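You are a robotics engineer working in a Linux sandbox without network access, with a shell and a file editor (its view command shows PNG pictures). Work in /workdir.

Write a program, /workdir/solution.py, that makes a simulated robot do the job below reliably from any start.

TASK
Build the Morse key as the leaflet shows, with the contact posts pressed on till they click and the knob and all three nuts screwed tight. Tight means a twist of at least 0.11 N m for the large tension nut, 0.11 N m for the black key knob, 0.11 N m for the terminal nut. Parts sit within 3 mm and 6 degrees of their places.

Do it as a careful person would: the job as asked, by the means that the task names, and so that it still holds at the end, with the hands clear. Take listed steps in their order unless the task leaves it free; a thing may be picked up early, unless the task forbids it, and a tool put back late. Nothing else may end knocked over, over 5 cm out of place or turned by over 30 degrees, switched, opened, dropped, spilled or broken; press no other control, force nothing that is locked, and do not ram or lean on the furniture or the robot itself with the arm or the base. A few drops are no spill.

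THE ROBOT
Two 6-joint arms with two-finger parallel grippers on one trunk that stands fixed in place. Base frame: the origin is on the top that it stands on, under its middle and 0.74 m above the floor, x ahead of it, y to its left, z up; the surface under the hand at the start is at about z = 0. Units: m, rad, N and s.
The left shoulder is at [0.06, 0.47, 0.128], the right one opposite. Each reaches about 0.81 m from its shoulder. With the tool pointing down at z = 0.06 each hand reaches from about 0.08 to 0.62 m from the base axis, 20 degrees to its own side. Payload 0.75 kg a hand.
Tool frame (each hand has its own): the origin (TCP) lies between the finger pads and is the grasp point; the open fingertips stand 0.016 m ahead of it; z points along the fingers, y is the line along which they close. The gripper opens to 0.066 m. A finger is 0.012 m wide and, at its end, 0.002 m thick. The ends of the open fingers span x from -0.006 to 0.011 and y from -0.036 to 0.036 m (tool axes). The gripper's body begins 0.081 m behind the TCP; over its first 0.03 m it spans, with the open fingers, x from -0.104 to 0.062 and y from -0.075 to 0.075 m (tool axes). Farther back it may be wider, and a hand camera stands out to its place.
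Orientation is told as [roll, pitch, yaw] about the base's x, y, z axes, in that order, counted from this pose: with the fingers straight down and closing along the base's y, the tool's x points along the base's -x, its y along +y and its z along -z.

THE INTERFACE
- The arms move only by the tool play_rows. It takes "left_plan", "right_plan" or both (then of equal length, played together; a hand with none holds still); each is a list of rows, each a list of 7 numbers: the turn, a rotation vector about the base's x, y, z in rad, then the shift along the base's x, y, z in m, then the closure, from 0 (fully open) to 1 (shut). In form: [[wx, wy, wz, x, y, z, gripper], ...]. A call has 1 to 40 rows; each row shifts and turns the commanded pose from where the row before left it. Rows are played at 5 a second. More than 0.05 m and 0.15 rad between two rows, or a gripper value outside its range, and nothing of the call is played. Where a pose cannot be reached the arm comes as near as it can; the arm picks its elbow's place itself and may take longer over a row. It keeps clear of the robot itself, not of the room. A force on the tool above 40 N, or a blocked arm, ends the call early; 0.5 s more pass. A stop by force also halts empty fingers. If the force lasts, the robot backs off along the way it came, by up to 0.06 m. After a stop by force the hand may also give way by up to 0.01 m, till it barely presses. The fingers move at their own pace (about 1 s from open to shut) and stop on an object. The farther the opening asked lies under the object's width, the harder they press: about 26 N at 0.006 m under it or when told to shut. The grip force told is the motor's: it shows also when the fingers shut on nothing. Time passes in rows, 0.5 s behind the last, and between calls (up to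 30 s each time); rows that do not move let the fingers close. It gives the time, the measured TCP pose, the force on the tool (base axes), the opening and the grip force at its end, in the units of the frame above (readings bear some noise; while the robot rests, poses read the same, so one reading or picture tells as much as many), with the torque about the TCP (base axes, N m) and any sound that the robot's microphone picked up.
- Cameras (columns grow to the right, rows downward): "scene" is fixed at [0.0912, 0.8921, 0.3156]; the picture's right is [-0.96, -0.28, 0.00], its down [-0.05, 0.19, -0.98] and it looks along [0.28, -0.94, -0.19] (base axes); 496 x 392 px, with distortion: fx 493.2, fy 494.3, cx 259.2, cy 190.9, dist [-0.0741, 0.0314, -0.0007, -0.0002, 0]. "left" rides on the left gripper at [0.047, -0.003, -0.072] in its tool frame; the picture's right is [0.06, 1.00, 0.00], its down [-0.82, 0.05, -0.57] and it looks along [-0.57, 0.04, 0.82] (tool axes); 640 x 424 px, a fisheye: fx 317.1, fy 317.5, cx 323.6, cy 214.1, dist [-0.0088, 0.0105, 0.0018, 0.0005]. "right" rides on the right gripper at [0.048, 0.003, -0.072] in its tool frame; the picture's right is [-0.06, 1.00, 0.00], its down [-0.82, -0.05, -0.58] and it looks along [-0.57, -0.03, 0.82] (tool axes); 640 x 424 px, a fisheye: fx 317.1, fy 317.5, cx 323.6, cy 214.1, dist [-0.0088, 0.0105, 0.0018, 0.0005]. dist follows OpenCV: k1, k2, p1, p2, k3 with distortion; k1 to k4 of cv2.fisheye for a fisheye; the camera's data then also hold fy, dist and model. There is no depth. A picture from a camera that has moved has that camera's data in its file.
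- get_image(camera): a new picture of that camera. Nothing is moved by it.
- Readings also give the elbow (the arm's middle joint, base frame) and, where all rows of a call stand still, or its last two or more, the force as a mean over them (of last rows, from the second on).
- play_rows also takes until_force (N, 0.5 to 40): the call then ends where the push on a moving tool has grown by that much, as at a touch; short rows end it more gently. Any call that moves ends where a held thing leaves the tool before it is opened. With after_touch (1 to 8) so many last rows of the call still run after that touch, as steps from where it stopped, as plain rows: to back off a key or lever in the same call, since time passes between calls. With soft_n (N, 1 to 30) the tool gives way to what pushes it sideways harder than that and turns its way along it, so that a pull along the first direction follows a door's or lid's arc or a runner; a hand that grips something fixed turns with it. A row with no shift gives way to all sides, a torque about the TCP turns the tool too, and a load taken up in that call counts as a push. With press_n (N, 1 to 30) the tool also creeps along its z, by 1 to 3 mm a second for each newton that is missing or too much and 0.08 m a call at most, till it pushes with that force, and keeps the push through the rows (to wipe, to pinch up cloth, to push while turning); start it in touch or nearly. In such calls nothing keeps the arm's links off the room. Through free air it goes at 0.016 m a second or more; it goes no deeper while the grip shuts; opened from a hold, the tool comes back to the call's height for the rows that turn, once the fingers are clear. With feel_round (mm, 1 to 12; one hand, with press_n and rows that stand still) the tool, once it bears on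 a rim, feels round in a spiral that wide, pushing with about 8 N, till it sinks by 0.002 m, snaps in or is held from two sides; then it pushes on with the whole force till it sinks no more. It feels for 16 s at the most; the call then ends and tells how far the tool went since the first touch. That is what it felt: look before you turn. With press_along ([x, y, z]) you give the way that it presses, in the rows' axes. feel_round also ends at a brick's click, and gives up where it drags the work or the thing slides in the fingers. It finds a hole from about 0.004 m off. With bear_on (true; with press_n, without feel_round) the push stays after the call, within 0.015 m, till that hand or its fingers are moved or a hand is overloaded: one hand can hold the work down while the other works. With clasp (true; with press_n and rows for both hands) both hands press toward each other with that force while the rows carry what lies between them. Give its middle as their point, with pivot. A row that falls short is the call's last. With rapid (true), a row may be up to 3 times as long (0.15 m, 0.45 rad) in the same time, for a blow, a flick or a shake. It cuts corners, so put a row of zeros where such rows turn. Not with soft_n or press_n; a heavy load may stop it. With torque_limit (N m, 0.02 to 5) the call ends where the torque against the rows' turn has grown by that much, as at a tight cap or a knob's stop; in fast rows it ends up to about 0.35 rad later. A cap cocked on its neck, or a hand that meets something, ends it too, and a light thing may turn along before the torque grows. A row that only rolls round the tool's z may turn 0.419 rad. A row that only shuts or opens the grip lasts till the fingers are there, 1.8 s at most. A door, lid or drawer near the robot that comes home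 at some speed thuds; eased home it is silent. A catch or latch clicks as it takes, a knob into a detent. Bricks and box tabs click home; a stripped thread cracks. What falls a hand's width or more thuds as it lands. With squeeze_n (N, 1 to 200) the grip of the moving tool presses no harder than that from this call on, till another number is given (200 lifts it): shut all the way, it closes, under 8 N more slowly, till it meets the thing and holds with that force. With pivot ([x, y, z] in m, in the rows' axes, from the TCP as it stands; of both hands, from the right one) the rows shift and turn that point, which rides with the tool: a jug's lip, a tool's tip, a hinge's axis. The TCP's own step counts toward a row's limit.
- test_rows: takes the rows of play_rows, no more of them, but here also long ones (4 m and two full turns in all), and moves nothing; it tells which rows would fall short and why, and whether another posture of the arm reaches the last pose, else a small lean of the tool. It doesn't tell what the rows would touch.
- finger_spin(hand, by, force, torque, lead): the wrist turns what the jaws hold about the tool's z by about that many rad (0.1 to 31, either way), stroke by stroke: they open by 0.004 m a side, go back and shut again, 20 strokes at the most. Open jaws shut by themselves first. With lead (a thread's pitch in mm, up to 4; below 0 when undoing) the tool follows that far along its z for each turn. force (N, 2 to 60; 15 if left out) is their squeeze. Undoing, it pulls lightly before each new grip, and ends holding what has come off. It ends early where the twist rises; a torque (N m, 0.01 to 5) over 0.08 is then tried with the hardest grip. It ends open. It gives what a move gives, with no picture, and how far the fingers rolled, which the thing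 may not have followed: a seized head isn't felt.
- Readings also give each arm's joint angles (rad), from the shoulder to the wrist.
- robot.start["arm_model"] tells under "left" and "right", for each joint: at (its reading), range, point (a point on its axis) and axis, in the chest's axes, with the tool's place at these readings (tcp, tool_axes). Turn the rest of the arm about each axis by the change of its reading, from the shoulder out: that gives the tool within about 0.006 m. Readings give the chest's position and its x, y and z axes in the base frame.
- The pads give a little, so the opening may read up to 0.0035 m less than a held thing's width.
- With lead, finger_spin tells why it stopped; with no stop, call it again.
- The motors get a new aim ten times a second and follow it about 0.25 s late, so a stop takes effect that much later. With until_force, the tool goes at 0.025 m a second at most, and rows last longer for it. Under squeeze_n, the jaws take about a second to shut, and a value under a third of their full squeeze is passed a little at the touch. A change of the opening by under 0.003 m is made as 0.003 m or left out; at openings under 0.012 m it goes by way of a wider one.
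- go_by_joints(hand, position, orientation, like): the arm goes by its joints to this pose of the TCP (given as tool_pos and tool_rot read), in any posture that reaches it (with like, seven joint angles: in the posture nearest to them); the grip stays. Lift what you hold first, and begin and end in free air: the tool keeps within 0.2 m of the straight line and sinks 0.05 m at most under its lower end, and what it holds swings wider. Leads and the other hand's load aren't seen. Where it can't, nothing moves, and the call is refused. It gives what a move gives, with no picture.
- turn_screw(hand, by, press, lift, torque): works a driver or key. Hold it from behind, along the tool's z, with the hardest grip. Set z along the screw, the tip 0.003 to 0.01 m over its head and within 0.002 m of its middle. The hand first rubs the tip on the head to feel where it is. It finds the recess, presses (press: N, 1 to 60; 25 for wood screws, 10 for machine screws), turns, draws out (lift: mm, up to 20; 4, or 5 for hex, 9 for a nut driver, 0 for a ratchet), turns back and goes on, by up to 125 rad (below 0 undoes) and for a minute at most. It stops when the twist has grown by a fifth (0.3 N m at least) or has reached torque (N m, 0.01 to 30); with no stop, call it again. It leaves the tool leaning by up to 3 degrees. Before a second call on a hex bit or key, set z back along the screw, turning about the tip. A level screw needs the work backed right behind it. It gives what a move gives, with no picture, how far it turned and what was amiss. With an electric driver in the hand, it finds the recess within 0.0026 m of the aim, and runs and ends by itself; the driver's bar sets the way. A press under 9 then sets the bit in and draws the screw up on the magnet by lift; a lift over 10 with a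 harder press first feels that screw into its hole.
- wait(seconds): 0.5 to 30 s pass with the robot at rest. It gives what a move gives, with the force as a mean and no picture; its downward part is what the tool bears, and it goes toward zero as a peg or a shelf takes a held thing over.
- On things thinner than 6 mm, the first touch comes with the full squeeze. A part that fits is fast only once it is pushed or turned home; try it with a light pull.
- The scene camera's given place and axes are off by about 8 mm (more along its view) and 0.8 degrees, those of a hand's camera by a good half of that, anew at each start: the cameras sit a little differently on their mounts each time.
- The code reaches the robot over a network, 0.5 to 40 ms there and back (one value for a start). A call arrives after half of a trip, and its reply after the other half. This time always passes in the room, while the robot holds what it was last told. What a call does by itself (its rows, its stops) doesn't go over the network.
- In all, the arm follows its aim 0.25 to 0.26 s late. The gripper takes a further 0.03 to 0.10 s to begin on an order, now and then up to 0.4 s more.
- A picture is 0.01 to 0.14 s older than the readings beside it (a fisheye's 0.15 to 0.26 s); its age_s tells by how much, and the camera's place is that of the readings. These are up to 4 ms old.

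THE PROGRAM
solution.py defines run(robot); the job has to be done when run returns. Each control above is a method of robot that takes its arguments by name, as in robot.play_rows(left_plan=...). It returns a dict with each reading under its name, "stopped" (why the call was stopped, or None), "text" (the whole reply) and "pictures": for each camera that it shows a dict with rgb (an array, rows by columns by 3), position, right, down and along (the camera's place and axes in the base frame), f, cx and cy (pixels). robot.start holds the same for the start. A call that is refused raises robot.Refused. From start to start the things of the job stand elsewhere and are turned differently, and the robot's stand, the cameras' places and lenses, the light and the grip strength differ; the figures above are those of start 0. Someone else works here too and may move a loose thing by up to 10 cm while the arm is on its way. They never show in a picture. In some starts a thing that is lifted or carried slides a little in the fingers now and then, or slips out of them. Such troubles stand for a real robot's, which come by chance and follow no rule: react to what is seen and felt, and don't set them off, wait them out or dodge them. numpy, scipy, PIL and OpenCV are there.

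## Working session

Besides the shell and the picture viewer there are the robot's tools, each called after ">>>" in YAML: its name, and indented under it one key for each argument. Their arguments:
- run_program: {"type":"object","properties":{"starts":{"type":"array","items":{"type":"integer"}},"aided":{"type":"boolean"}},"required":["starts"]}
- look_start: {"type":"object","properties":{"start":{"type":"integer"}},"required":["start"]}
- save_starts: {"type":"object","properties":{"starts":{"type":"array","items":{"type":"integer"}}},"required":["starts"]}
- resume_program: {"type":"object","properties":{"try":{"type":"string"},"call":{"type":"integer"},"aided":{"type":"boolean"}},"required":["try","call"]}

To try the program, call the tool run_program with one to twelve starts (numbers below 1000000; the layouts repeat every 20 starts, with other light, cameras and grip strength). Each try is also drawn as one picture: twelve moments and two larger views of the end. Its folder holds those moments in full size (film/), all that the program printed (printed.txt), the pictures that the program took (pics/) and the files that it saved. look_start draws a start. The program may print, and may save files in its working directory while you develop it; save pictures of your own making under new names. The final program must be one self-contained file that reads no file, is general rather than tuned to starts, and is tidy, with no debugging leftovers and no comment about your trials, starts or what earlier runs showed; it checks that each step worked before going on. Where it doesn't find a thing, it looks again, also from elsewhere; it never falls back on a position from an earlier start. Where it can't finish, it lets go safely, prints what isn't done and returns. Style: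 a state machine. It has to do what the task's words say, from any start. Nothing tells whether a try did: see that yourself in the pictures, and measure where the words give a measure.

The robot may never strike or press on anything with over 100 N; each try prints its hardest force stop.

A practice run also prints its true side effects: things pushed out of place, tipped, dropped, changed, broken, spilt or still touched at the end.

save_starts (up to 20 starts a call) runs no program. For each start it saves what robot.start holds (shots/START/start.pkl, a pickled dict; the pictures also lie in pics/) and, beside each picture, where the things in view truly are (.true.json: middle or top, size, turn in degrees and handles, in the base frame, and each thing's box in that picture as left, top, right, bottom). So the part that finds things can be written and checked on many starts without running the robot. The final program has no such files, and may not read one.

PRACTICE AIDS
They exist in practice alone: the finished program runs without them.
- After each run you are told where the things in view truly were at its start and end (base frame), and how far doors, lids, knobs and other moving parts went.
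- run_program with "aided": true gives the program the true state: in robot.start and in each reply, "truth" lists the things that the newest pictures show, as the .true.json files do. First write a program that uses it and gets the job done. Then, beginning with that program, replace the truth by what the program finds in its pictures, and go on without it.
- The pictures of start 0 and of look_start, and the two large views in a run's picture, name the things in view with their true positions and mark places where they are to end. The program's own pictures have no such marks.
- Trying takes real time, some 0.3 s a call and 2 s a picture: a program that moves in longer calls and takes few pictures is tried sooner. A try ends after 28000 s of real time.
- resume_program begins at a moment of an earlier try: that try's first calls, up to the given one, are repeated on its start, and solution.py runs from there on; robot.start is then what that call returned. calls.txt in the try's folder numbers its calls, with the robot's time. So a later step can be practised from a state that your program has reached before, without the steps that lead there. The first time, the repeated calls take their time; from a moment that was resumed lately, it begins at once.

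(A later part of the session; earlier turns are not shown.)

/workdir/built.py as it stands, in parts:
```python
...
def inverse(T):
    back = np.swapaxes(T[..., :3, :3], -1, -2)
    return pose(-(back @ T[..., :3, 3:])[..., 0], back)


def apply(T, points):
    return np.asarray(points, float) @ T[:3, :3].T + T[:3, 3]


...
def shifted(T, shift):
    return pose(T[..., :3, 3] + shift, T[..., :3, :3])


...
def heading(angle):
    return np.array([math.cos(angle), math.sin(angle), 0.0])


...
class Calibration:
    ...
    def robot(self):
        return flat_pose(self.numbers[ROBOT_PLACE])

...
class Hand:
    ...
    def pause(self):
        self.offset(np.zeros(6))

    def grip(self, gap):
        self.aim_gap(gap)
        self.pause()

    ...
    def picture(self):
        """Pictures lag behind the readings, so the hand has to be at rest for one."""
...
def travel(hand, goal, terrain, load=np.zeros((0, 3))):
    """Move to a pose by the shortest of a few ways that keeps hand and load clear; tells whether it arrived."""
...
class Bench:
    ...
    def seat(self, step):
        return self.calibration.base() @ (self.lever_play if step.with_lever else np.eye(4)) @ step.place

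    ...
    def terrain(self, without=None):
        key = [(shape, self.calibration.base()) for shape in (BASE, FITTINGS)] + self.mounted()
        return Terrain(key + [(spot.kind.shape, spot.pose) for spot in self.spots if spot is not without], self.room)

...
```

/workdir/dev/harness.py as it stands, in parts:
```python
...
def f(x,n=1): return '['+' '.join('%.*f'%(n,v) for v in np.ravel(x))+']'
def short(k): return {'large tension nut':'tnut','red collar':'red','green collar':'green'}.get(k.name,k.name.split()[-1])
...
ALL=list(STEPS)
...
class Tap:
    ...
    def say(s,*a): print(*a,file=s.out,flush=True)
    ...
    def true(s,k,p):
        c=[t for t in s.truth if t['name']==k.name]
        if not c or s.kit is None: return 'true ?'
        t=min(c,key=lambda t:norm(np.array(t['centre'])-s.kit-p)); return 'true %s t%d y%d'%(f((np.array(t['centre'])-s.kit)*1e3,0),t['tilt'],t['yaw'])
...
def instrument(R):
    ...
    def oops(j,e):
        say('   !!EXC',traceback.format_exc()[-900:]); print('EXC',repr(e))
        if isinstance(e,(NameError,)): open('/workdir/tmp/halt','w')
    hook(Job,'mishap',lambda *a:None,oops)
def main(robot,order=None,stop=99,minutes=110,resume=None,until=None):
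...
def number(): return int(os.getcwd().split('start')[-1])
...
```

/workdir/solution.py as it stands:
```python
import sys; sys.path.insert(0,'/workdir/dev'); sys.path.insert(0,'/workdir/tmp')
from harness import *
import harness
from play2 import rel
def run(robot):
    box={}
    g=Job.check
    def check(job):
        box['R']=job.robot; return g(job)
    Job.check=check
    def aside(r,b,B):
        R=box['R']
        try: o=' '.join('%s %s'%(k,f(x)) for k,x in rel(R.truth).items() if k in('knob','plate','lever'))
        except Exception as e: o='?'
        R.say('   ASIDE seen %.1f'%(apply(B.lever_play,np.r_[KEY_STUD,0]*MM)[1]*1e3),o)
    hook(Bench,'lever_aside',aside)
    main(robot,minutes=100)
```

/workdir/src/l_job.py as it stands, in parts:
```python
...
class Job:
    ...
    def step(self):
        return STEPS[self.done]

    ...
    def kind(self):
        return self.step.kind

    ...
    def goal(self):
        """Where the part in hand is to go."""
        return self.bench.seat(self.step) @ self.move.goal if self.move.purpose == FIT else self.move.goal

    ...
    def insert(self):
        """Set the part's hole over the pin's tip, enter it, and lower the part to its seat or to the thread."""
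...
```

```bash
cd /workdir && cat > tmp/stub_drop.py <<'E'
import sys; sys.path.insert(0,'/workdir/dev'); sys.path.insert(0,'/workdir/tmp')
from harness import *
import harness
PLAN=[{0:0.5,9:4,10:4,12:0.5},{2:0.5,10:0.5,11:4,12:4},{3:0.5,9:0.5,11:8,12:8},{4:0.5,10:8,11:0.5,12:14},
      {6:0.5,10:14,11:14,12:4},{0:4,9:8,11:4,12:8},{2:4,10:4,11:6,12:6},{3:4,9:14,10:6,12:3},
      {4:4,8:0.5,11:3},{6:4,8:3,10:3},{2:8,8:6,12:10},{6:10,8:12,9:3}]
def run(robot):
    drops=dict(PLAN[number()%12]); rng=np.random.default_rng(number())
    g=Job.carry
    def carry(job):
        k=ALL.index(job.step); hand,move=job.hand,job.move
        if k in drops and move.purpose==FIT:
            off=heading(rng.uniform(0,6.28))*drops.pop(k)*MM
            over=shifted(job.goal()@inverse(job.held),Z*(0.012+job.step.rise)+off)
            travel(hand,over,job.bench.terrain(),apply(job.held,job.kind.points))
            hand.grip(move.width+0.008); hand.pause(); hand.picture()
            job.robot.say('   DROP',short(job.kind),f(off*1e3),job.robot.true(job.kind,job.goal()[:3,3]),'seat',f(apply(job.bench.seat(job.step),Z*job.kind.height/2)*1e3,0))
        return g(job)
    Job.carry=carry
    main(robot,order=[0,2,3,4,6,8,9,10,11,12],stop=10,minutes=75)
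E
cp tmp/stub_drop.py solution.py
```

```text
(no output)
```

>>> run_program:
  starts: [168,169,170,171,172,173,174,175,176,177,178,179]
  aided: true

```text
start 168: the program ran to its end; ended at 1538 s after 1028 calls; force stops 0; side effects: none; picture: runs/040_start168/film.png
truly, at the start (base frame, m): brass bearing cradle middle [0.421, 0.159, 0.027], turned -20.0 degrees; coil spring middle [0.195, 0.275, 0.02], turned 150.0 degrees; brass key lever middle [0.312, -0.145, 0.03], turned -90.0 degrees; white bush middle [0.272, 0.258, 0.014], turned -26.0 degrees; brown finger plate middle [0.38, -0.21, 0.02], turned -90.0 degrees; green collar middle [0.392, 0.34, 0.005], turned 176.0 degrees; red collar middle [0.226, -0.212, 0.015], turned -76.0 degrees; contact post middle [0.478, 0.106, 0.007], turned 3.0 degrees; contact post middle [0.415, -0.142, 0.017], turned -42.0 degrees; large tension nut middle [0.165, 0.084, 0.01], turned -81.0 degrees; black key knob middle [0.286, -0.241, 0.024], turned 75.0 degrees; terminal nut middle [0.323, 0.142, 0.017], turned -30.0 degrees; terminal nut middle [0.276, -0.097, 0.017], turned 144.0 degrees; morse key base middle [0.32, 0.03, 0.043], turned -90.0 degrees; beige job board middle [0.32, 0.03, 0.012], turned -90.0 degrees; duster middle [0.302, 0.501, 0.018], its own corners [[0.232, 0.476, 0.001], [0.18, 0.528, 0.007], [0.45, 0.506, 0.001], [0.328, 0.386, 0.001]], 28% lying open
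truly, at the end (base frame, m): brass bearing cradle middle [0.33, 0.032, 0.045], turned 84.0 degrees; coil spring middle [0.302, 0.034, 0.038], turned -149.0 degrees; brass key lever middle [0.308, 0.034, 0.06], turned -97.0 degrees; white bush middle [0.302, 0.034, 0.062], turned 2.0 degrees; brown finger plate middle [0.247, 0.042, 0.06], turned -13.0 degrees; green collar middle [0.392, 0.34, 0.005], turned 176.0 degrees; red collar middle [0.369, -0.012, 0.035], turned -75.0 degrees; contact post middle [0.404, -0.092, 0.017], turned -178.0 degrees; large tension nut middle [0.302, 0.034, 0.072], turned 32.0 degrees; black key knob middle [0.247, 0.042, 0.076], turned 25.0 degrees; terminal nut middle [0.369, -0.011, 0.046], turned -81.0 degrees; terminal nut middle [0.276, -0.097, 0.017], turned 144.0 degrees; morse key base middle [0.316, 0.033, 0.043], turned -96.0 degrees; beige job board middle [0.32, 0.03, 0.012], turned -90.0 degrees; morse key leaflet middle [0.587, -0.006, 0.133], turned -90.0 degrees
Setback: the contact post could not be gripped.
Setback: the contact post slipped from the fingers.
Setback: the contact post did not click.
The terminal nut is tight: 0.19 N m after 6.2 turns.
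Setback: the brown finger plate slipped from the fingers.
Setback: the brown finger plate was not seen on its pin.
Setback: the white bush slipped from the fingers.
Setback: the white bush was not seen on its pin.
Setback: the large tension nut slipped from the fingers.
Setback: the large tension nut was not seen on its pin.
The large tension nut is tight: 0.23 N m after 6.2 turns.
Setback: the black key knob slipped from the fingers.
The black key knob is tight: 0.25 N m after 6.1 turns.
halt done 10 CHOOSE sim 1538 real 3341 cpu 145 mem 211

start 169: the program ran to its end; ended at 1671 s after 863 calls; force stops 0; side effects: none; picture: runs/040_start169/film.png
truly, at the start (base frame, m): brass bearing cradle middle [0.433, 0.095, 0.027], turned 84.0 degrees; coil spring middle [0.352, 0.012, 0.02], turned 6.0 degrees; brass key lever middle [0.366, -0.249, 0.022], turned 110.0 degrees; white bush middle [0.445, 0.197, 0.004], turned -160.0 degrees; brown finger plate middle [0.43, -0.36, 0.02], turned -90.0 degrees; green collar middle [0.238, 0.104, 0.015], turned -153.0 degrees; red collar middle [0.247, -0.269, 0.015], turned -64.0 degrees; contact post middle [0.5, -0.194, 0.017], turned 162.0 degrees; contact post middle [0.497, -0.012, 0.017], turned -86.0 degrees; large tension nut middle [0.244, -0.126, 0.017], turned 74.0 degrees; black key knob middle [0.448, -0.411, 0.024], turned 115.0 degrees; terminal nut middle [0.491, 0.128, 0.017], turned -140.0 degrees; terminal nut middle [0.237, -0.017, 0.017], turned 73.0 degrees; morse key base middle [0.37, -0.12, 0.043], turned -90.0 degrees; beige job board middle [0.37, -0.12, 0.012], turned -90.0 degrees; duster middle [0.352, 0.351, 0.018], its own corners [[0.282, 0.326, 0.001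], [0.23, 0.378, 0.007], [0.5, 0.357, 0.001], [0.378, 0.236, 0.001]], 28% lying open
truly, at the end (base frame, m): brass bearing cradle middle [0.379, -0.129, 0.045], turned -96.0 degrees; coil spring middle [0.351, -0.126, 0.038], turned -66.0 degrees; brass key lever middle [0.357, -0.127, 0.06], turned -97.0 degrees; white bush middle [0.352, -0.127, 0.075], turned 172.0 degrees; brown finger plate middle [0.296, -0.119, 0.06], turned -142.0 degrees; green collar middle [0.238, 0.104, 0.015], turned -153.0 degrees; contact post middle [0.5, -0.194, 0.017], turned 162.0 degrees; contact post middle [0.323, -0.123, 0.038], turned 57.0 degrees; large tension nut middle [0.244, -0.126, 0.017], turned 74.0 degrees; black key knob middle [0.448, -0.411, 0.024], turned 115.0 degrees; terminal nut middle [0.491, 0.128, 0.017], turned -140.0 degrees; terminal nut middle [0.418, -0.171, 0.046], turned 11.0 degrees; duster middle [0.352, 0.351, 0.018], its own corners [[0.282, 0.326, 0.001], [0.23, 0.378, 0.007], [0.5, 0.357, 0.001], [0.378, 0.236, 0.001]], 28% lying open; morse key base middle [0.365, -0.127, 0.043], turned -96.0 degrees; beige job board middle [0.37, -0.12, 0.012], turned -90.0 degrees
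Setback: the coil spring slipped from the fingers.
Setback: the coil spring does not sit down on its seat.
Setback: the coil spring was not where it had been seen.
Setback: the coil spring was not found.
Setback: the coil spring does not sit down on its seat.
Setback: the coil spring was not seen on its pin.
Setback: the coil spring was not where it had been seen.
The terminal nut is tight: 0.25 N m after 6.1 turns.
Setback: the white bush slipped from the fingers.
Setback: the white bush was not seen on its pin.
Setback: the white bush was not found.
Setback: the white bush was not seen on its pin.
Setback: the white bush was not found.
Setback: the white bush does not sit down on its seat.
Setback: the white bush was not where it had been seen.
Setback: the white bush was not found.
Setback: the white bush was not seen on its pin.
Setback: the white bush was not found.
Setback: the white bush was not seen on its pin.
Setback: the white bush was not found.
Setback: the white bush does not sit down on its seat.
Setback: the white bush was not where it had been seen.
Setback: the white bush was not found.
Setback: the white bush was not seen on its pin.
Setback: the white bush was not found.
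Setback: the white bush was not seen on its pin.
Setback: the white bush was not found.
Setback: the white bush was not seen on its pin.
Setback: the white bush was not found.
Not done: white bush, large tension nut, black key knob, contact post, green collar, terminal nut (the white bush was not found).
end done 7 END sim 1671 real 3631 cpu 351 mem 210

start 170: the program ran to its end; ended at 1601 s after 1082 calls; force stops 0; side effects: none; picture: runs/040_start170/film.png
truly, at the start (base frame, m): brass bearing cradle middle [0.396, 0.216, 0.027], turned -90.0 degrees; coil spring middle [0.252, 0.148, 0.02], turned -53.0 degrees; brass key lever middle [0.469, -0.28, 0.02], turned 55.0 degrees; white bush middle [0.257, 0.084, 0.014], turned -96.0 degrees; brown finger plate middle [0.43, -0.21, 0.02], turned -90.0 degrees; green collar middle [0.356, 0.112, 0.015], turned -123.0 degrees; red collar middle [0.218, -0.039, 0.007], turned 90.0 degrees; contact post middle [0.473, -0.089, 0.017], turned 134.0 degrees; contact post middle [0.474, 0.041, 0.017], turned 58.0 degrees; large tension nut middle [0.35, -0.086, 0.017], turned -117.0 degrees; black key knob middle [0.359, -0.212, 0.024], turned 120.0 degrees; terminal nut middle [0.345, 0.186, 0.017], turned 108.0 degrees; terminal nut middle [0.305, 0.309, 0.017], turned 71.0 degrees; morse key base middle [0.37, 0.03, 0.043], turned -90.0 degrees; beige job board middle [0.37, 0.03, 0.012], turned -90.0 degrees; morse key leaflet middle [0.634, 0.088, 0.133], turned -93.0 degrees
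truly, at the end (base frame, m): brass bearing cradle middle [0.383, 0.042, 0.045], turned -89.0 degrees; coil spring middle [0.354, 0.04, 0.038], turned 1.0 degrees; brass key lever middle [0.361, 0.041, 0.06], turned -90.0 degrees; white bush middle [0.355, 0.041, 0.062], turned -43.0 degrees; brown finger plate middle [0.299, 0.042, 0.06], turned -134.0 degrees; green collar middle [0.356, 0.112, 0.015], turned -123.0 degrees; red collar middle [0.428, 0.004, 0.035], turned -173.0 degrees; contact post middle [0.472, -0.088, 0.017], turned 134.0 degrees; contact post middle [0.327, 0.041, 0.038], turned -86.0 degrees; large tension nut middle [0.355, 0.041, 0.072], turned -127.0 degrees; black key knob middle [0.299, 0.041, 0.077], turned -158.0 degrees; terminal nut middle [0.427, 0.004, 0.046], turned 120.0 degrees; terminal nut middle [0.305, 0.309, 0.017], turned 71.0 degrees; morse key base middle [0.369, 0.041, 0.043], turned -89.0 degrees; beige job board middle [0.37, 0.031, 0.012], turned -90.0 degrees; morse key leaflet middle [0.634, 0.088, 0.133], turned -93.0 degrees
Setback: the contact post did not click.
Setback: the brass bearing cradle slipped from the fingers.
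Setback: the terminal nut could not be gripped for screwing.
The terminal nut is tight: 0.14 N m after 6.4 turns.
Setback: the brown finger plate slipped from the fingers.
Setback: the large tension nut slipped from the fingers.
Setback: the large tension nut was not seen on its pin.
The large tension nut is tight: 0.17 N m after 6.2 turns.
Setback: the black key knob slipped from the fingers.
Setback: the black key knob was not seen on its pin.
Setback: the black key knob was not where it had been seen.
Setback: the black key knob was not found.
Setback: the black key knob was not seen on its pin.
The black key knob is tight: 0.28 N m after 6.1 turns.
halt done 10 CHOOSE sim 1601 real 3541 cpu 144 mem 210

start 171: the program ran to its end; ended at 1094 s after 682 calls; force stops 0; side effects: none; picture: runs/040_start171/film.png
truly, at the start (base frame, m): brass bearing cradle middle [0.337, 0.07, 0.027], turned -156.0 degrees; coil spring middle [0.204, -0.037, 0.02], turned 127.0 degrees; brass key lever middle [0.415, -0.336, 0.022], turned 171.0 degrees; white bush middle [0.158, 0.048, 0.004], turned 135.0 degrees; brown finger plate middle [0.38, -0.31, 0.02], turned -90.0 degrees; green collar middle [0.169, 0.142, 0.007], turned -78.0 degrees; red collar middle [0.258, -0.289, 0.015], turned -177.0 degrees; contact post middle [0.418, 0.058, 0.017], turned 1.0 degrees; contact post middle [0.478, 0.129, 0.01], turned -4.0 degrees; large tension nut middle [0.23, 0.144, 0.017], turned 177.0 degrees; black key knob middle [0.307, -0.247, 0.024], turned -154.0 degrees; terminal nut middle [0.449, 0.208, 0.017], turned -85.0 degrees; terminal nut middle [0.383, 0.202, 0.017], turned 8.0 degrees; morse key base middle [0.32, -0.07, 0.043],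 turned -90.0 degrees; beige job board middle [0.32, -0.07, 0.012], turned -90.0 degrees; morse key leaflet middle [0.585, -0.07, 0.133], turned -90.0 degrees
truly, at the end (base frame, m): brass bearing cradle middle [0.331, -0.074, 0.046], turned -93.0 degrees; coil spring middle [0.304, -0.072, 0.038], turned 79.0 degrees; brass key lever middle [0.306, -0.055, 0.063], turned 178.0 degrees; white bush middle [0.304, -0.072, 0.073], turned 26.0 degrees; brown finger plate middle [0.247, -0.042, 0.047], turned 175.0 degrees; green collar middle [0.169, 0.142, 0.007], turned -78.0 degrees; red collar middle [0.373, -0.114, 0.035], turned -148.0 degrees; contact post middle [0.418, 0.059, 0.017], turned 1.0 degrees; contact post middle [0.276, -0.071, 0.038], turned -63.0 degrees; large tension nut middle [0.23, 0.144, 0.017], turned 177.0 degrees; black key knob middle [0.307, -0.247, 0.024], turned -154.0 degrees; terminal nut middle [0.449, 0.208, 0.017], turned -85.0 degrees; terminal nut middle [0.374, -0.114, 0.046], turned -76.0 degrees; duster middle [0.302, 0.401, 0.018], its own corners [[0.232, 0.376, 0.001], [0.18, 0.428, 0.007], [0.45, 0.407, 0.001], [0.328, 0.286, 0.001]], 28% lying open; morse key base middle [0.318, -0.073, 0.043], turned -93.0 degrees; beige job board middle [0.32, -0.07, 0.012], turned -90.0 degrees
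Setback: the red collar slipped from the fingers.
The terminal nut is tight: 0.19 N m after 6.1 turns.
Setback: the white bush slipped from the fingers.
Setback: the white bush was not seen on its pin.
Setback: the white bush could not be gripped.
Setback: the white bush could not be gripped.
Setback: the white bush was not where it had been seen.
Setback: the white bush was not where it had been seen.
Setback: the white bush was not where it had been seen.
Setback: the white bush does not sit down on its seat.
Setback: the white bush was not where it had been seen.
Setback: the white bush was not found.
Setback: the white bush does not sit down on its seat.
Setback: the white bush was not where it had been seen.
Setback: the white bush was not found.
Setback: the white bush does not sit down on its seat.
Setback: the white bush was not where it had been seen.
Setback: the white bush was not found.
Setback: the white bush does not sit down on its seat.
Setback: the white bush slid in the fingers.
Setback: the white bush does not sit down on its seat.
Setback: the white bush was not where it had been seen.
Setback: the white bush was not found.
Not done: white bush, large tension nut, black key knob, contact post, green collar, terminal nut (the white bush was not found).
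end done 7 END sim 1094 real 2593 cpu 110 mem 210

start 172: the program ran to its end; ended at 1752 s after 1132 calls; force stops 0; side effects: none; picture: runs/040_start172/film.png
truly, at the start (base frame, m): brass bearing cradle middle [0.494, 0.026, 0.027], turned -177.0 degrees; coil spring middle [0.335, 0.413, 0.006], turned -6.0 degrees; brass key lever middle [0.362, -0.095, 0.03], turned -90.0 degrees; white bush middle [0.321, 0.286, 0.014], turned 126.0 degrees; brown finger plate middle [0.43, -0.16, 0.02], turned -90.0 degrees; green collar middle [0.422, 0.392, 0.007], turned 139.0 degrees; red collar middle [0.271, -0.064, 0.015], turned -4.0 degrees; contact post middle [0.407, 0.192, 0.017], turned 0.0 degrees; contact post middle [0.446, 0.155, 0.017], turned -43.0 degrees; large tension nut middle [0.502, -0.166, 0.017], turned -90.0 degrees; black key knob middle [0.534, -0.237, 0.014], turned 7.0 degrees; terminal nut middle [0.286, 0.276, 0.017], turned -160.0 degrees; terminal nut middle [0.232, 0.269, 0.017], turned 165.0 degrees; morse key base middle [0.37, 0.08, 0.043], turned -90.0 degrees; beige job board middle [0.37, 0.08, 0.012], turned -90.0 degrees; morse key leaflet middle [0.635, 0.08, 0.133], turned -90.0 degrees
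truly, at the end (base frame, m): brass bearing cradle middle [0.382, 0.083, 0.045], turned -91.0 degrees; coil spring middle [0.354, 0.082, 0.038], turned 103.0 degrees; brass key lever middle [0.36, 0.083, 0.06], turned -92.0 degrees; white bush middle [0.355, 0.083, 0.062], turned 2.0 degrees; brown finger plate middle [0.299, 0.085, 0.06], turned -91.0 degrees; green collar middle [0.422, 0.392, 0.007], turned 139.0 degrees; red collar middle [0.425, 0.044, 0.035], turned 14.0 degrees; contact post middle [0.477, 0.25, 0.017], turned 80.0 degrees; contact post middle [0.326, 0.083, 0.038], turned 64.0 degrees; large tension nut middle [0.354, 0.083, 0.072], turned -86.0 degrees; black key knob middle [0.298, 0.085, 0.077], turned 55.0 degrees; terminal nut middle [0.411, 0.022, 0.018], turned 1.0 degrees; terminal nut middle [0.426, 0.044, 0.046], turned 128.0 degrees; morse key base middle [0.368, 0.083, 0.043], turned -91.0 degrees; beige job board middle [0.37, 0.081, 0.012], turned -90.0 degrees; morse key leaflet middle [0.635, 0.08, 0.133], turned -90.0 degrees
Setback: the terminal nut slipped from the fingers.
Setback: the terminal nut was not seen on its pin.
The terminal nut is tight: 0.15 N m after 6.4 turns.
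Setback: the white bush slipped from the fingers.
Setback: the white bush was not seen on its pin.
Setback: the large tension nut slipped from the fingers.
Setback: the large tension nut was not seen on its pin.
The large tension nut is tight: 0.21 N m after 6.2 turns.
Setback: the black key knob slipped from the fingers.
Setback: the black key knob was not seen on its pin.
The black key knob is tight: 0.28 N m after 6.1 turns.
halt done 10 CHOOSE sim 1752 real 3784 cpu 178 mem 209

start 173: the program ran to its end; ended at 1707 s after 1104 calls; force stops 0; side effects: none; picture: runs/040_start173/film.png
truly, at the start (base frame, m): brass bearing cradle middle [0.372, 0.209, 0.027], turned -11.0 degrees; coil spring middle [0.293, -0.055, 0.02], turned -20.0 degrees; brass key lever middle [0.285, -0.104, 0.022], turned 87.0 degrees; white bush middle [0.315, 0.278, 0.014], turned 141.0 degrees; brown finger plate middle [0.38, -0.21, 0.02], turned -90.0 degrees; green collar middle [0.205, 0.194, 0.015], turned 173.0 degrees; red collar middle [0.17, -0.072, 0.005], turned 35.0 degrees; contact post middle [0.368, -0.045, 0.017], turned -56.0 degrees; contact post middle [0.472, 0.176, 0.01], turned -4.0 degrees; large tension nut middle [0.283, -0.23, 0.017], turned 85.0 degrees; black key knob middle [0.445, -0.231, 0.024], turned 156.0 degrees; terminal nut middle [0.191, 0.054, 0.017], turned 176.0 degrees; terminal nut middle [0.218, 0.095, 0.017], turned 69.0 degrees; morse key base middle [0.32, 0.03, 0.043], turned -90.0 degrees; beige job board middle [0.32, 0.03, 0.012], turned -90.0 degrees; morse key leaflet middle [0.592, 0.05, 0.133], turned -90.0 degrees
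truly, at the end (base frame, m): brass bearing cradle middle [0.329, 0.025, 0.045], turned 83.0 degrees; coil spring middle [0.3, 0.029, 0.038], turned 23.0 degrees; brass key lever middle [0.307, 0.027, 0.06], turned -98.0 degrees; white bush middle [0.301, 0.029, 0.062], turned 112.0 degrees; brown finger plate middle [0.246, 0.036, 0.06], turned -25.0 degrees; green collar middle [0.205, 0.194, 0.015], turned 173.0 degrees; red collar middle [0.367, -0.018, 0.035], turned 81.0 degrees; contact post middle [0.273, 0.032, 0.038], turned -105.0 degrees; contact post middle [0.472, 0.176, 0.01], turned -4.0 degrees; large tension nut middle [0.301, 0.029, 0.072], turned 144.0 degrees; black key knob middle [0.245, 0.036, 0.077], turned 135.0 degrees; terminal nut middle [0.368, -0.017, 0.046], turned 108.0 degrees; terminal nut middle [0.218, 0.095, 0.017], turned 69.0 degrees; morse key base middle [0.315, 0.027, 0.043], turned -97.0 degrees; beige job board middle [0.32, 0.03, 0.012], turned -90.0 degrees; morse key leaflet middle [0.592, 0.05, 0.133], turned -90.0 degrees
Setback: the contact post slipped from the fingers.
Setback: the contact post was not seen on its pin.
Setback: the contact post was not where it had been seen.
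The terminal nut is tight: 0.21 N m after 6.2 turns.
Setback: the brown finger plate slipped from the fingers.
Setback: the brown finger plate was not seen on its pin.
Setback: the large tension nut slipped from the fingers.
Setback: the large tension nut was not seen on its pin.
The large tension nut is tight: 0.20 N m after 6.1 turns.
Setback: the black key knob slipped from the fingers.
Setback: the black key knob was not seen on its pin.
The black key knob is tight: 0.33 N m after 6.2 turns.
halt done 10 CHOOSE sim 1707 real 3726 cpu 197 mem 210

start 174: the program ran to its end; ended at 1730 s after 990 calls; force stops 0; side effects: none; picture: runs/040_start174/film.png
truly, at the start (base frame, m): brass bearing cradle middle [0.476, 0.12, 0.027], turned 89.0 degrees; coil spring middle [0.462, 0.222, 0.02], turned 37.0 degrees; brass key lever middle [0.443, -0.305, 0.022], turned 127.0 degrees; white bush middle [0.33, 0.112, 0.014], turned 167.0 degrees; brown finger plate middle [0.43, -0.26, 0.02], turned -90.0 degrees; green collar middle [0.292, 0.125, 0.015], turned -19.0 degrees; red collar middle [0.284, -0.149, 0.015], turned -2.0 degrees; contact post middle [0.447, -0.112, 0.017], turned -133.0 degrees; contact post middle [0.505, 0.036, 0.017], turned -90.0 degrees; large tension nut middle [0.222, -0.044, 0.01], turned -52.0 degrees; black key knob middle [0.382, -0.162, 0.024], turned -158.0 degrees; terminal nut middle [0.321, 0.258, 0.017], turned -14.0 degrees; terminal nut middle [0.262, 0.028, 0.017], turned -107.0 degrees; morse key base middle [0.37, -0.02, 0.043], turned -90.0 degrees; beige job board middle [0.37, -0.02, 0.012], turned -90.0 degrees; morse key leaflet middle [0.642, 0.006, 0.133], turned -91.0 degrees
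truly, at the end (base frame, m): brass bearing cradle middle [0.381, -0.025, 0.045], turned 86.0 degrees; coil spring middle [0.354, -0.022, 0.038], turned 60.0 degrees; brass key lever middle [0.36, -0.024, 0.06], turned -93.0 degrees; white bush middle [0.353, -0.023, 0.062], turned 170.0 degrees; brown finger plate middle [0.298, -0.02, 0.06], turned -130.0 degrees; green collar middle [0.292, 0.125, 0.015], turned -19.0 degrees; red collar middle [0.423, -0.066, 0.035], turned -7.0 degrees; contact post middle [0.447, -0.112, 0.017], turned -133.0 degrees; contact post middle [0.325, -0.021, 0.038], turned -120.0 degrees; large tension nut middle [0.371, -0.024, 0.066], turned 73.0 degrees; black key knob middle [0.382, -0.162, 0.024], turned -158.0 degrees; terminal nut middle [0.422, -0.066, 0.046], turned -27.0 degrees; terminal nut middle [0.262, 0.028, 0.017], turned -107.0 degrees; duster middle [0.352, 0.451, 0.018], its own corners [[0.282, 0.426, 0.001], [0.23, 0.478, 0.007], [0.5, 0.456, 0.001], [0.378, 0.336, 0.001]], 28% lying open; morse key base middle [0.367, -0.024, 0.043], turned -94.0 degrees
Setback: the coil spring slipped from the fingers.
Setback: the coil spring was not seen on its pin.
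The terminal nut is tight: 0.18 N m after 6.2 turns.
Setback: the white bush slipped from the fingers.
Setback: the white bush was not seen on its pin.
Setback: the large tension nut slipped from the fingers.
Setback: the large tension nut was not seen on its pin.
Setback: the large tension nut was not found.
Setback: the large tension nut was not seen on its pin.
Setback: the large tension nut was not found.
Setback: the large tension nut was not seen on its pin.
Setback: the large tension nut was not found.
Setback: the large tension nut was not seen on its pin.
Setback: the large tension nut was not found.
Setback: the large tension nut was not seen on its pin.
Setback: the large tension nut was not found.
Setback: the large tension nut was not seen on its pin.
Setback: the large tension nut was not found.
Setback: the large tension nut was not seen on its pin.
Setback: the large tension nut was not where it had been seen.
Setback: the large tension nut was not where it had been seen.
Setback: the large tension nut was not where it had been seen.
Setback: the large tension nut was not where it had been seen.
Setback: the large tension nut was not found.
Setback: the large tension nut could not be gripped for screwing.
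Setback: the large tension nut was not seen on its pin.
Not done: large tension nut, black key knob, contact post, green collar, terminal nut (the large tension nut was not seen on its pin).
end done 8 END sim 1730 real 3629 cpu 204 mem 210

start 175: the program ran to its end; ended at 1473 s after 824 calls; force stops 0; side effects: none; picture: runs/040_start175/film.png
truly, at the start (base frame, m): brass bearing cradle middle [0.367, 0.133, 0.027], turned 29.0 degrees; coil spring middle [0.204, 0.075, 0.02], turned -48.0 degrees; brass key lever middle [0.312, -0.245, 0.03], turned -90.0 degrees; white bush middle [0.257, 0.209, 0.014], turned 107.0 degrees; brown finger plate middle [0.38, -0.31, 0.02], turned -90.0 degrees; green collar middle [0.309, 0.191, 0.015], turned 50.0 degrees; red collar middle [0.207, -0.214, 0.015], turned 59.0 degrees; contact post middle [0.436, -0.154, 0.017], turned 126.0 degrees; contact post middle [0.452, -0.068, 0.017], turned 159.0 degrees; large tension nut middle [0.267, -0.186, 0.017], turned 33.0 degrees; black key knob middle [0.44, -0.344, 0.024], turned 23.0 degrees; terminal nut middle [0.209, 0.156, 0.017], turned -118.0 degrees; terminal nut middle [0.377, 0.256, 0.007], turned -68.0 degrees; morse key base middle [0.32, -0.07, 0.043], turned -90.0 degrees; beige job board middle [0.32, -0.07, 0.012], turned -90.0 degrees; morse key leaflet middle [0.601, -0.101, 0.133], turned -90.0 degrees
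truly, at the end (base frame, m): brass bearing cradle middle [0.332, -0.074, 0.045], turned -92.0 degrees; coil spring middle [0.303, -0.072, 0.038], turned 133.0 degrees; brass key lever middle [0.309, -0.073, 0.06], turned -92.0 degrees; white bush middle [0.352, -0.06, 0.032], turned 14.0 degrees; brown finger plate middle [0.248, -0.07, 0.06], turned -57.0 degrees; green collar middle [0.309, 0.191, 0.015], turned 50.0 degrees; red collar middle [0.375, -0.113, 0.035], turned 48.0 degrees; contact post middle [0.276, -0.071, 0.038], turned 109.0 degrees; contact post middle [0.452, -0.068, 0.017], turned 159.0 degrees; large tension nut middle [0.267, -0.186, 0.017], turned 33.0 degrees; black key knob middle [0.44, -0.344, 0.024], turned 23.0 degrees; terminal nut middle [0.374, -0.113, 0.046], turned -10.0 degrees; terminal nut middle [0.377, 0.256, 0.007], turned -68.0 degrees; duster middle [0.302, 0.401, 0.018], its own corners [[0.232, 0.376, 0.001], [0.18, 0.428, 0.007], [0.45, 0.406, 0.001], [0.328, 0.286, 0.001]], 28% lying open; morse key base middle [0.318, -0.073, 0.043], turned -92.0 degrees; beige job board middle [0.32, -0.07, 0.012], turned -90.0 degrees
Setback: the coil spring could not be gripped.
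Setback: the brass bearing cradle slipped from the fingers.
Setback: the brass bearing cradle was not seen on its pin.
Setback: the terminal nut could not be gripped.
The terminal nut is tight: 0.18 N m after 6.1 turns.
Setback: the brown finger plate slipped from the fingers.
Setback: the brown finger plate was not seen on its pin.
Setback: the white bush slipped from the fingers.
Setback: the white bush was not seen on its pin.
Setback: the white bush was not where it had been seen.
Setback: the white bush could not be gripped.
Setback: the white bush could not be gripped.
Setback: the white bush could not be gripped.
Setback: the white bush could not be gripped.
Setback: the white bush could not be gripped.
Setback: the white bush could not be gripped.
Setback: the white bush could not be gripped.
Setback: the white bush could not be gripped.
Setback: the white bush could not be gripped.
Setback: the white bush could not be gripped.
Setback: the white bush could not be gripped.
Setback: the white bush was not where it had been seen.
Setback: the white bush could not be brought to its place.
Setback: the white bush could not be brought to its place.
Setback: the white bush could not be brought to its place.
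Setback: the white bush could not be brought to its place.
Setback: the white bush could not be brought to its place.
Setback: the white bush could not be brought to its place.
Not done: white bush, large tension nut, black key knob, contact post, green collar, terminal nut (the white bush could not be brought to its place).
end done 7 END sim 1473 real 3269 cpu 211 mem 211

start 176: the program ran to its end; ended at 1547 s after 1004 calls; force stops 0; side effects: none; picture: runs/040_start176/film.png
truly, at the start (base frame, m): brass bearing cradle middle [0.452, -0.155, 0.027], turned -88.0 degrees; coil spring middle [0.31, -0.219, 0.02], turned 166.0 degrees; brass key lever middle [0.271, -0.35, 0.022], turned 161.0 degrees; white bush middle [0.407, 0.211, 0.014], turned -114.0 degrees; brown finger plate middle [0.38, -0.31, 0.02], turned -90.0 degrees; green collar middle [0.223, 0.07, 0.015], turned 34.0 degrees; red collar middle [0.158, -0.264, 0.005], turned -177.0 degrees; contact post middle [0.443, -0.09, 0.017], turned 115.0 degrees; contact post middle [0.444, -0.252, 0.017], turned -178.0 degrees; large tension nut middle [0.317, 0.036, 0.017], turned 34.0 degrees; black key knob middle [0.447, -0.299, 0.024], turned 65.0 degrees; terminal nut middle [0.254, 0.189, 0.017], turned -26.0 degrees; terminal nut middle [0.259, 0.074, 0.017], turned -135.0 degrees; morse key base middle [0.32, -0.07, 0.043], turned -90.0 degrees; beige job board middle [0.32, -0.07, 0.012], turned -90.0 degrees; morse key leaflet middle [0.592, -0.168, 0.133], turned -89.0 degrees
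truly, at the end (base frame, m): brass bearing cradle middle [0.331, -0.074, 0.045], turned 90.0 degrees; coil spring middle [0.303, -0.074, 0.038], turned 144.0 degrees; brass key lever middle [0.309, -0.074, 0.06], turned -90.0 degrees; white bush middle [0.302, -0.075, 0.062], turned 87.0 degrees; brown finger plate middle [0.248, -0.075, 0.06], turned -124.0 degrees; green collar middle [0.223, 0.07, 0.015], turned 34.0 degrees; contact post middle [0.443, -0.09, 0.017], turned 115.0 degrees; contact post middle [0.275, -0.075, 0.038], turned -75.0 degrees; large tension nut middle [0.303, -0.074, 0.072], turned -87.0 degrees; black key knob middle [0.247, -0.074, 0.076], turned 45.0 degrees; terminal nut middle [0.254, 0.189, 0.017], turned -26.0 degrees; terminal nut middle [0.375, -0.112, 0.046], turned 167.0 degrees; morse key base middle [0.317, -0.074, 0.043], turned -90.0 degrees; beige job board middle [0.32, -0.07, 0.012], turned -90.0 degrees; duster middle [0.305, 0.4, 0.018], its own corners [[0.232, 0.375, 0.001], [0.18, 0.428, 0.006], [0.454, 0.404, 0.001], [0.328, 0.286, 0.001]], 28% lying open; morse key leaflet middle [0.597, -0.167, 0.133], turned -88.0 degrees
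Setback: the red collar slipped from the fingers.
Setback: the red collar was not seen on its pin.
The terminal nut is tight: 0.22 N m after 6.2 turns.
Setback: the brass key lever slipped from the fingers.
Setback: the large tension nut slipped from the fingers.
Setback: the large tension nut was not seen on its pin.
Setback: the large tension nut was not found.
Setback: the large tension nut was not seen on its pin.
Setback: the large tension nut was not where it had been seen.
Setback: the large tension nut was not where it had been seen.
Setback: the large tension nut was not found.
Setback: the large tension nut was not seen on its pin.
The large tension nut is tight: 0.23 N m after 6.1 turns.
The black key knob is tight: 0.32 N m after 6.1 turns.
halt done 10 CHOOSE sim 1547 real 3550 cpu 196 mem 211

start 177: the program ran to its end; ended at 1481 s after 972 calls; force stops 0; side effects: none; picture: runs/040_start177/film.png
truly, at the start (base frame, m): brass bearing cradle middle [0.409, 0.148, 0.027], turned 100.0 degrees; coil spring middle [0.29, 0.179, 0.02], turned 131.0 degrees; brass key lever middle [0.312, -0.195, 0.03], turned -90.0 degrees; white bush middle [0.192, 0.216, 0.014], turned -102.0 degrees; brown finger plate middle [0.38, -0.26, 0.02], turned -90.0 degrees; green collar middle [0.33, 0.187, 0.015], turned 19.0 degrees; red collar middle [0.224, -0.285, 0.015], turned 66.0 degrees; contact post middle [0.422, -0.089, 0.017], turned -15.0 degrees; contact post middle [0.453, 0.028, 0.017], turned -99.0 degrees; large tension nut middle [0.312, -0.246, 0.017], turned 102.0 degrees; black key knob middle [0.171, -0.065, 0.014], turned 168.0 degrees; terminal nut middle [0.252, 0.211, 0.017], turned -150.0 degrees; terminal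 nut middle [0.447, 0.222, 0.017], turned 176.0 degrees; morse key base middle [0.32, -0.02, 0.043], turned -90.0 degrees; beige job board middle [0.32, -0.02, 0.012], turned -90.0 degrees; morse key leaflet middle [0.592, -0.046, 0.133], turned -90.0 degrees
truly, at the end (base frame, m): brass bearing cradle middle [0.329, -0.025, 0.045], turned 92.0 degrees; coil spring middle [0.3, -0.026, 0.038], turned 150.0 degrees; brass key lever middle [0.307, -0.026, 0.06], turned -89.0 degrees; white bush middle [0.302, -0.025, 0.062], turned -85.0 degrees; brown finger plate middle [0.245, -0.026, 0.06], turned -129.0 degrees; green collar middle [0.33, 0.187, 0.015], turned 19.0 degrees; red collar middle [0.374, -0.062, 0.035], turned 72.0 degrees; contact post middle [0.273, -0.026, 0.038], turned 90.0 degrees; contact post middle [0.452, 0.028, 0.017], turned -99.0 degrees; large tension nut middle [0.301, -0.026, 0.072], turned 52.0 degrees; black key knob middle [0.245, -0.026, 0.077], turned 135.0 degrees; terminal nut middle [0.345, -0.083, 0.018], turned -178.0 degrees; terminal nut middle [0.374, -0.062, 0.046], turned 96.0 degrees; morse key base middle [0.315, -0.025, 0.043], turned -89.0 degrees; beige job board middle [0.32, -0.02, 0.012], turned -90.0 degrees; morse key leaflet middle [0.592, -0.046, 0.133], turned -90.0 degrees
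Setback: the terminal nut slipped from the fingers.
Setback: the terminal nut was not seen on its pin.
The terminal nut is tight: 0.24 N m after 6.2 turns.
Setback: the brass key lever slipped from the fingers.
Setback: the brass key lever was not seen on its pin.
Setback: the white bush slipped from the fingers.
Setback: the white bush was not seen on its pin.
Setback: the white bush was not where it had been seen.
Setback: the white bush slid in the fingers.
The large tension nut is tight: 0.27 N m after 6.1 turns.
The black key knob is tight: 0.29 N m after 6.1 turns.
halt done 10 CHOOSE sim 1481 real 3311 cpu 211 mem 211

start 178: the program ran to its end; ended at 1213 s after 531 calls; force stops 0; side effects: none; picture: runs/040_start178/film.png
truly, at the start (base frame, m): brass bearing cradle middle [0.356, -0.213, 0.027], turned 9.0 degrees; coil spring middle [0.16, -0.012, 0.006], turned 90.0 degrees; brass key lever middle [0.275, -0.264, 0.026], turned 88.0 degrees; white bush middle [0.365, 0.124, 0.014], turned -126.0 degrees; brown finger plate middle [0.38, -0.36, 0.02], turned -90.0 degrees; green collar middle [0.318, 0.104, 0.015], turned 85.0 degrees; red collar middle [0.183, -0.182, 0.015], turned 14.0 degrees; contact post middle [0.45, 0.031, 0.017], turned 130.0 degrees; contact post middle [0.442, -0.021, 0.017], turned -153.0 degrees; large tension nut middle [0.395, -0.413, 0.017], turned 75.0 degrees; black key knob middle [0.312, -0.321, 0.024], turned -93.0 degrees; terminal nut middle [0.156, 0.107, 0.007], turned 11.0 degrees; terminal nut middle [0.187, -0.063, 0.017], turned -27.0 degrees; duster middle [0.302, 0.351, 0.018], its own corners [[0.232, 0.326, 0.001], [0.18, 0.378, 0.007], [0.45, 0.357, 0.001], [0.328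, 0.236, 0.001]], 28% lying open; morse key base middle [0.32, -0.12, 0.043], turned -90.0 degrees; beige job board middle [0.32, -0.12, 0.012], turned -90.0 degrees
truly, at the end (base frame, m): brass bearing cradle middle [0.356, -0.213, 0.027], turned 9.0 degrees; coil spring middle [0.093, 0.041, 0.006], turned 79.0 degrees; brass key lever middle [0.274, -0.269, 0.022], turned 88.0 degrees; white bush middle [0.365, 0.124, 0.014], turned -126.0 degrees; brown finger plate middle [0.38, -0.36, 0.02], turned -90.0 degrees; green collar middle [0.318, 0.104, 0.015], turned 85.0 degrees; red collar middle [0.183, -0.182, 0.015], turned 14.0 degrees; contact post middle [0.278, -0.12, 0.038], turned -95.0 degrees; contact post middle [0.442, -0.021, 0.017], turned -153.0 degrees; large tension nut middle [0.395, -0.413, 0.017], turned 75.0 degrees; black key knob middle [0.312, -0.321, 0.024], turned -93.0 degrees; terminal nut middle [0.156, 0.107, 0.007], turned 11.0 degrees; terminal nut middle [0.187, -0.063, 0.017], turned -27.0 degrees; duster middle [0.302, 0.351, 0.018], its own corners [[0.232, 0.326, 0.001], [0.18, 0.378, 0.007], [0.45, 0.357, 0.001], [0.328, 0.236, 0.001]], 28% lying open; morse key base middle [0.32, -0.12, 0.043], turned -90.0 degrees; beige job board middle [0.32, -0.12, 0.012], turned -90.0 degrees
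Setback: the coil spring was not where it had been seen.
Setback: the coil spring was not found.
Setback: the coil spring was not found.
Setback: the coil spring was not found.
Setback: the coil spring was not found.
Setback: the coil spring could not be reached.
Setback: the coil spring could not be reached.
Setback: the coil spring could not be reached.
Setback: the coil spring was not found.
Setback: the coil spring was not found.
Setback: the coil spring was not found.
Setback: the coil spring was not found.
Setback: the coil spring was not found.
Setback: the coil spring was not found.
Setback: the coil spring was not found.
Setback: the coil spring was not found.
Setback: the coil spring was not found.
Setback: the coil spring was not found.
Setback: the coil spring was not found.
Setback: the coil spring was not found.
Setback: the coil spring was not found.
Not done: coil spring, brass bearing cradle, red collar, terminal nut, brass key lever, brown finger plate, white bush, large tension nut, black key knob, contact post, green collar, terminal nut (the coil spring was not found).
end done 1 END sim 1213 real 2929 cpu 519 mem 211

start 179: the program ran to its end; ended at 2145 s after 1522 calls; force stops 0; side effects: none; picture: runs/040_start179/film.png
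truly, at the start (base frame, m): brass bearing cradle middle [0.42, 0.206, 0.027], turned -108.0 degrees; coil spring middle [0.209, 0.074, 0.02], turned 115.0 degrees; brass key lever middle [0.286, -0.1, 0.022], turned -46.0 degrees; white bush middle [0.196, 0.244, 0.014], turned 82.0 degrees; brown finger plate middle [0.38, -0.21, 0.02], turned -90.0 degrees; green collar middle [0.233, 0.293, 0.015], turned -118.0 degrees; red collar middle [0.248, -0.284, 0.007], turned -19.0 degrees; contact post middle [0.381, -0.044, 0.017], turned 113.0 degrees; contact post middle [0.339, 0.114, 0.017], turned 177.0 degrees; large tension nut middle [0.212, -0.006, 0.017], turned 10.0 degrees; black key knob middle [0.435, -0.252, 0.024], turned 179.0 degrees; terminal nut middle [0.304, 0.168, 0.017], turned 148.0 degrees; terminal nut middle [0.319, 0.266, 0.017], turned 92.0 degrees; morse key base middle [0.32, 0.03, 0.043], turned -90.0 degrees; beige job board middle [0.32, 0.03, 0.012], turned -90.0 degrees; morse key leaflet middle [0.58, 0.032, 0.133], turned -88.0 degrees
truly, at the end (base frame, m): brass bearing cradle middle [0.333, 0.028, 0.045], turned -91.0 degrees; coil spring middle [0.304, 0.028, 0.038], turned 165.0 degrees; brass key lever middle [0.312, 0.028, 0.046], turned 89.0 degrees; white bush middle [0.305, 0.029, 0.062], turned 76.0 degrees; brown finger plate middle [0.258, 0.021, 0.06], turned -157.0 degrees; green collar middle [0.233, 0.293, 0.015], turned -118.0 degrees; red collar middle [0.376, -0.01, 0.035], turned 106.0 degrees; contact post middle [0.339, 0.114, 0.017], turned 177.0 degrees; large tension nut middle [0.305, 0.029, 0.072], turned 57.0 degrees; black key knob middle [0.25, 0.028, 0.077], turned 117.0 degrees; terminal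 nut middle [0.376, -0.01, 0.046], turned 130.0 degrees; terminal nut middle [0.42, -0.032, 0.018], turned 97.0 degrees; morse key base middle [0.319, 0.029, 0.043], turned -91.0 degrees; beige job board middle [0.32, 0.03, 0.012], turned -90.0 degrees; morse key leaflet middle [0.58, 0.032, 0.133], turned -88.0 degrees
Setback: the red collar was not where it had been seen.
Setback: the red collar slid in the fingers.
Setback: the terminal nut slipped from the fingers.
Setback: the terminal nut was not seen on its pin.
The terminal nut is tight: 0.20 N m after 6.2 turns.
Setback: the brass key lever slipped from the fingers.
Setback: the brass key lever was not seen on its pin.
Setback: the brown finger plate slipped from the fingers.
Setback: the brown finger plate does not sit down on its seat.
Setback: the brown finger plate could not be gripped.
Setback: the brown finger plate could not be gripped.
The large tension nut is tight: 0.23 N m after 6.0 turns.
Setback: the black key knob did not come to its seat.
Setback: the black key knob was not seen on its pin.
Setback: the black key knob was not found.
Setback: the black key knob did not come to its seat.
Setback: the black key knob did not come to its seat.
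Setback: the black key knob did not come to its seat.
Setback: the black key knob did not come to its seat.
Setback: the black key knob did not come to its seat.
Setback: the black key knob did not come to its seat.
halt done 9 SCREW sim 2145 real 4558 cpu 164 mem 210
```

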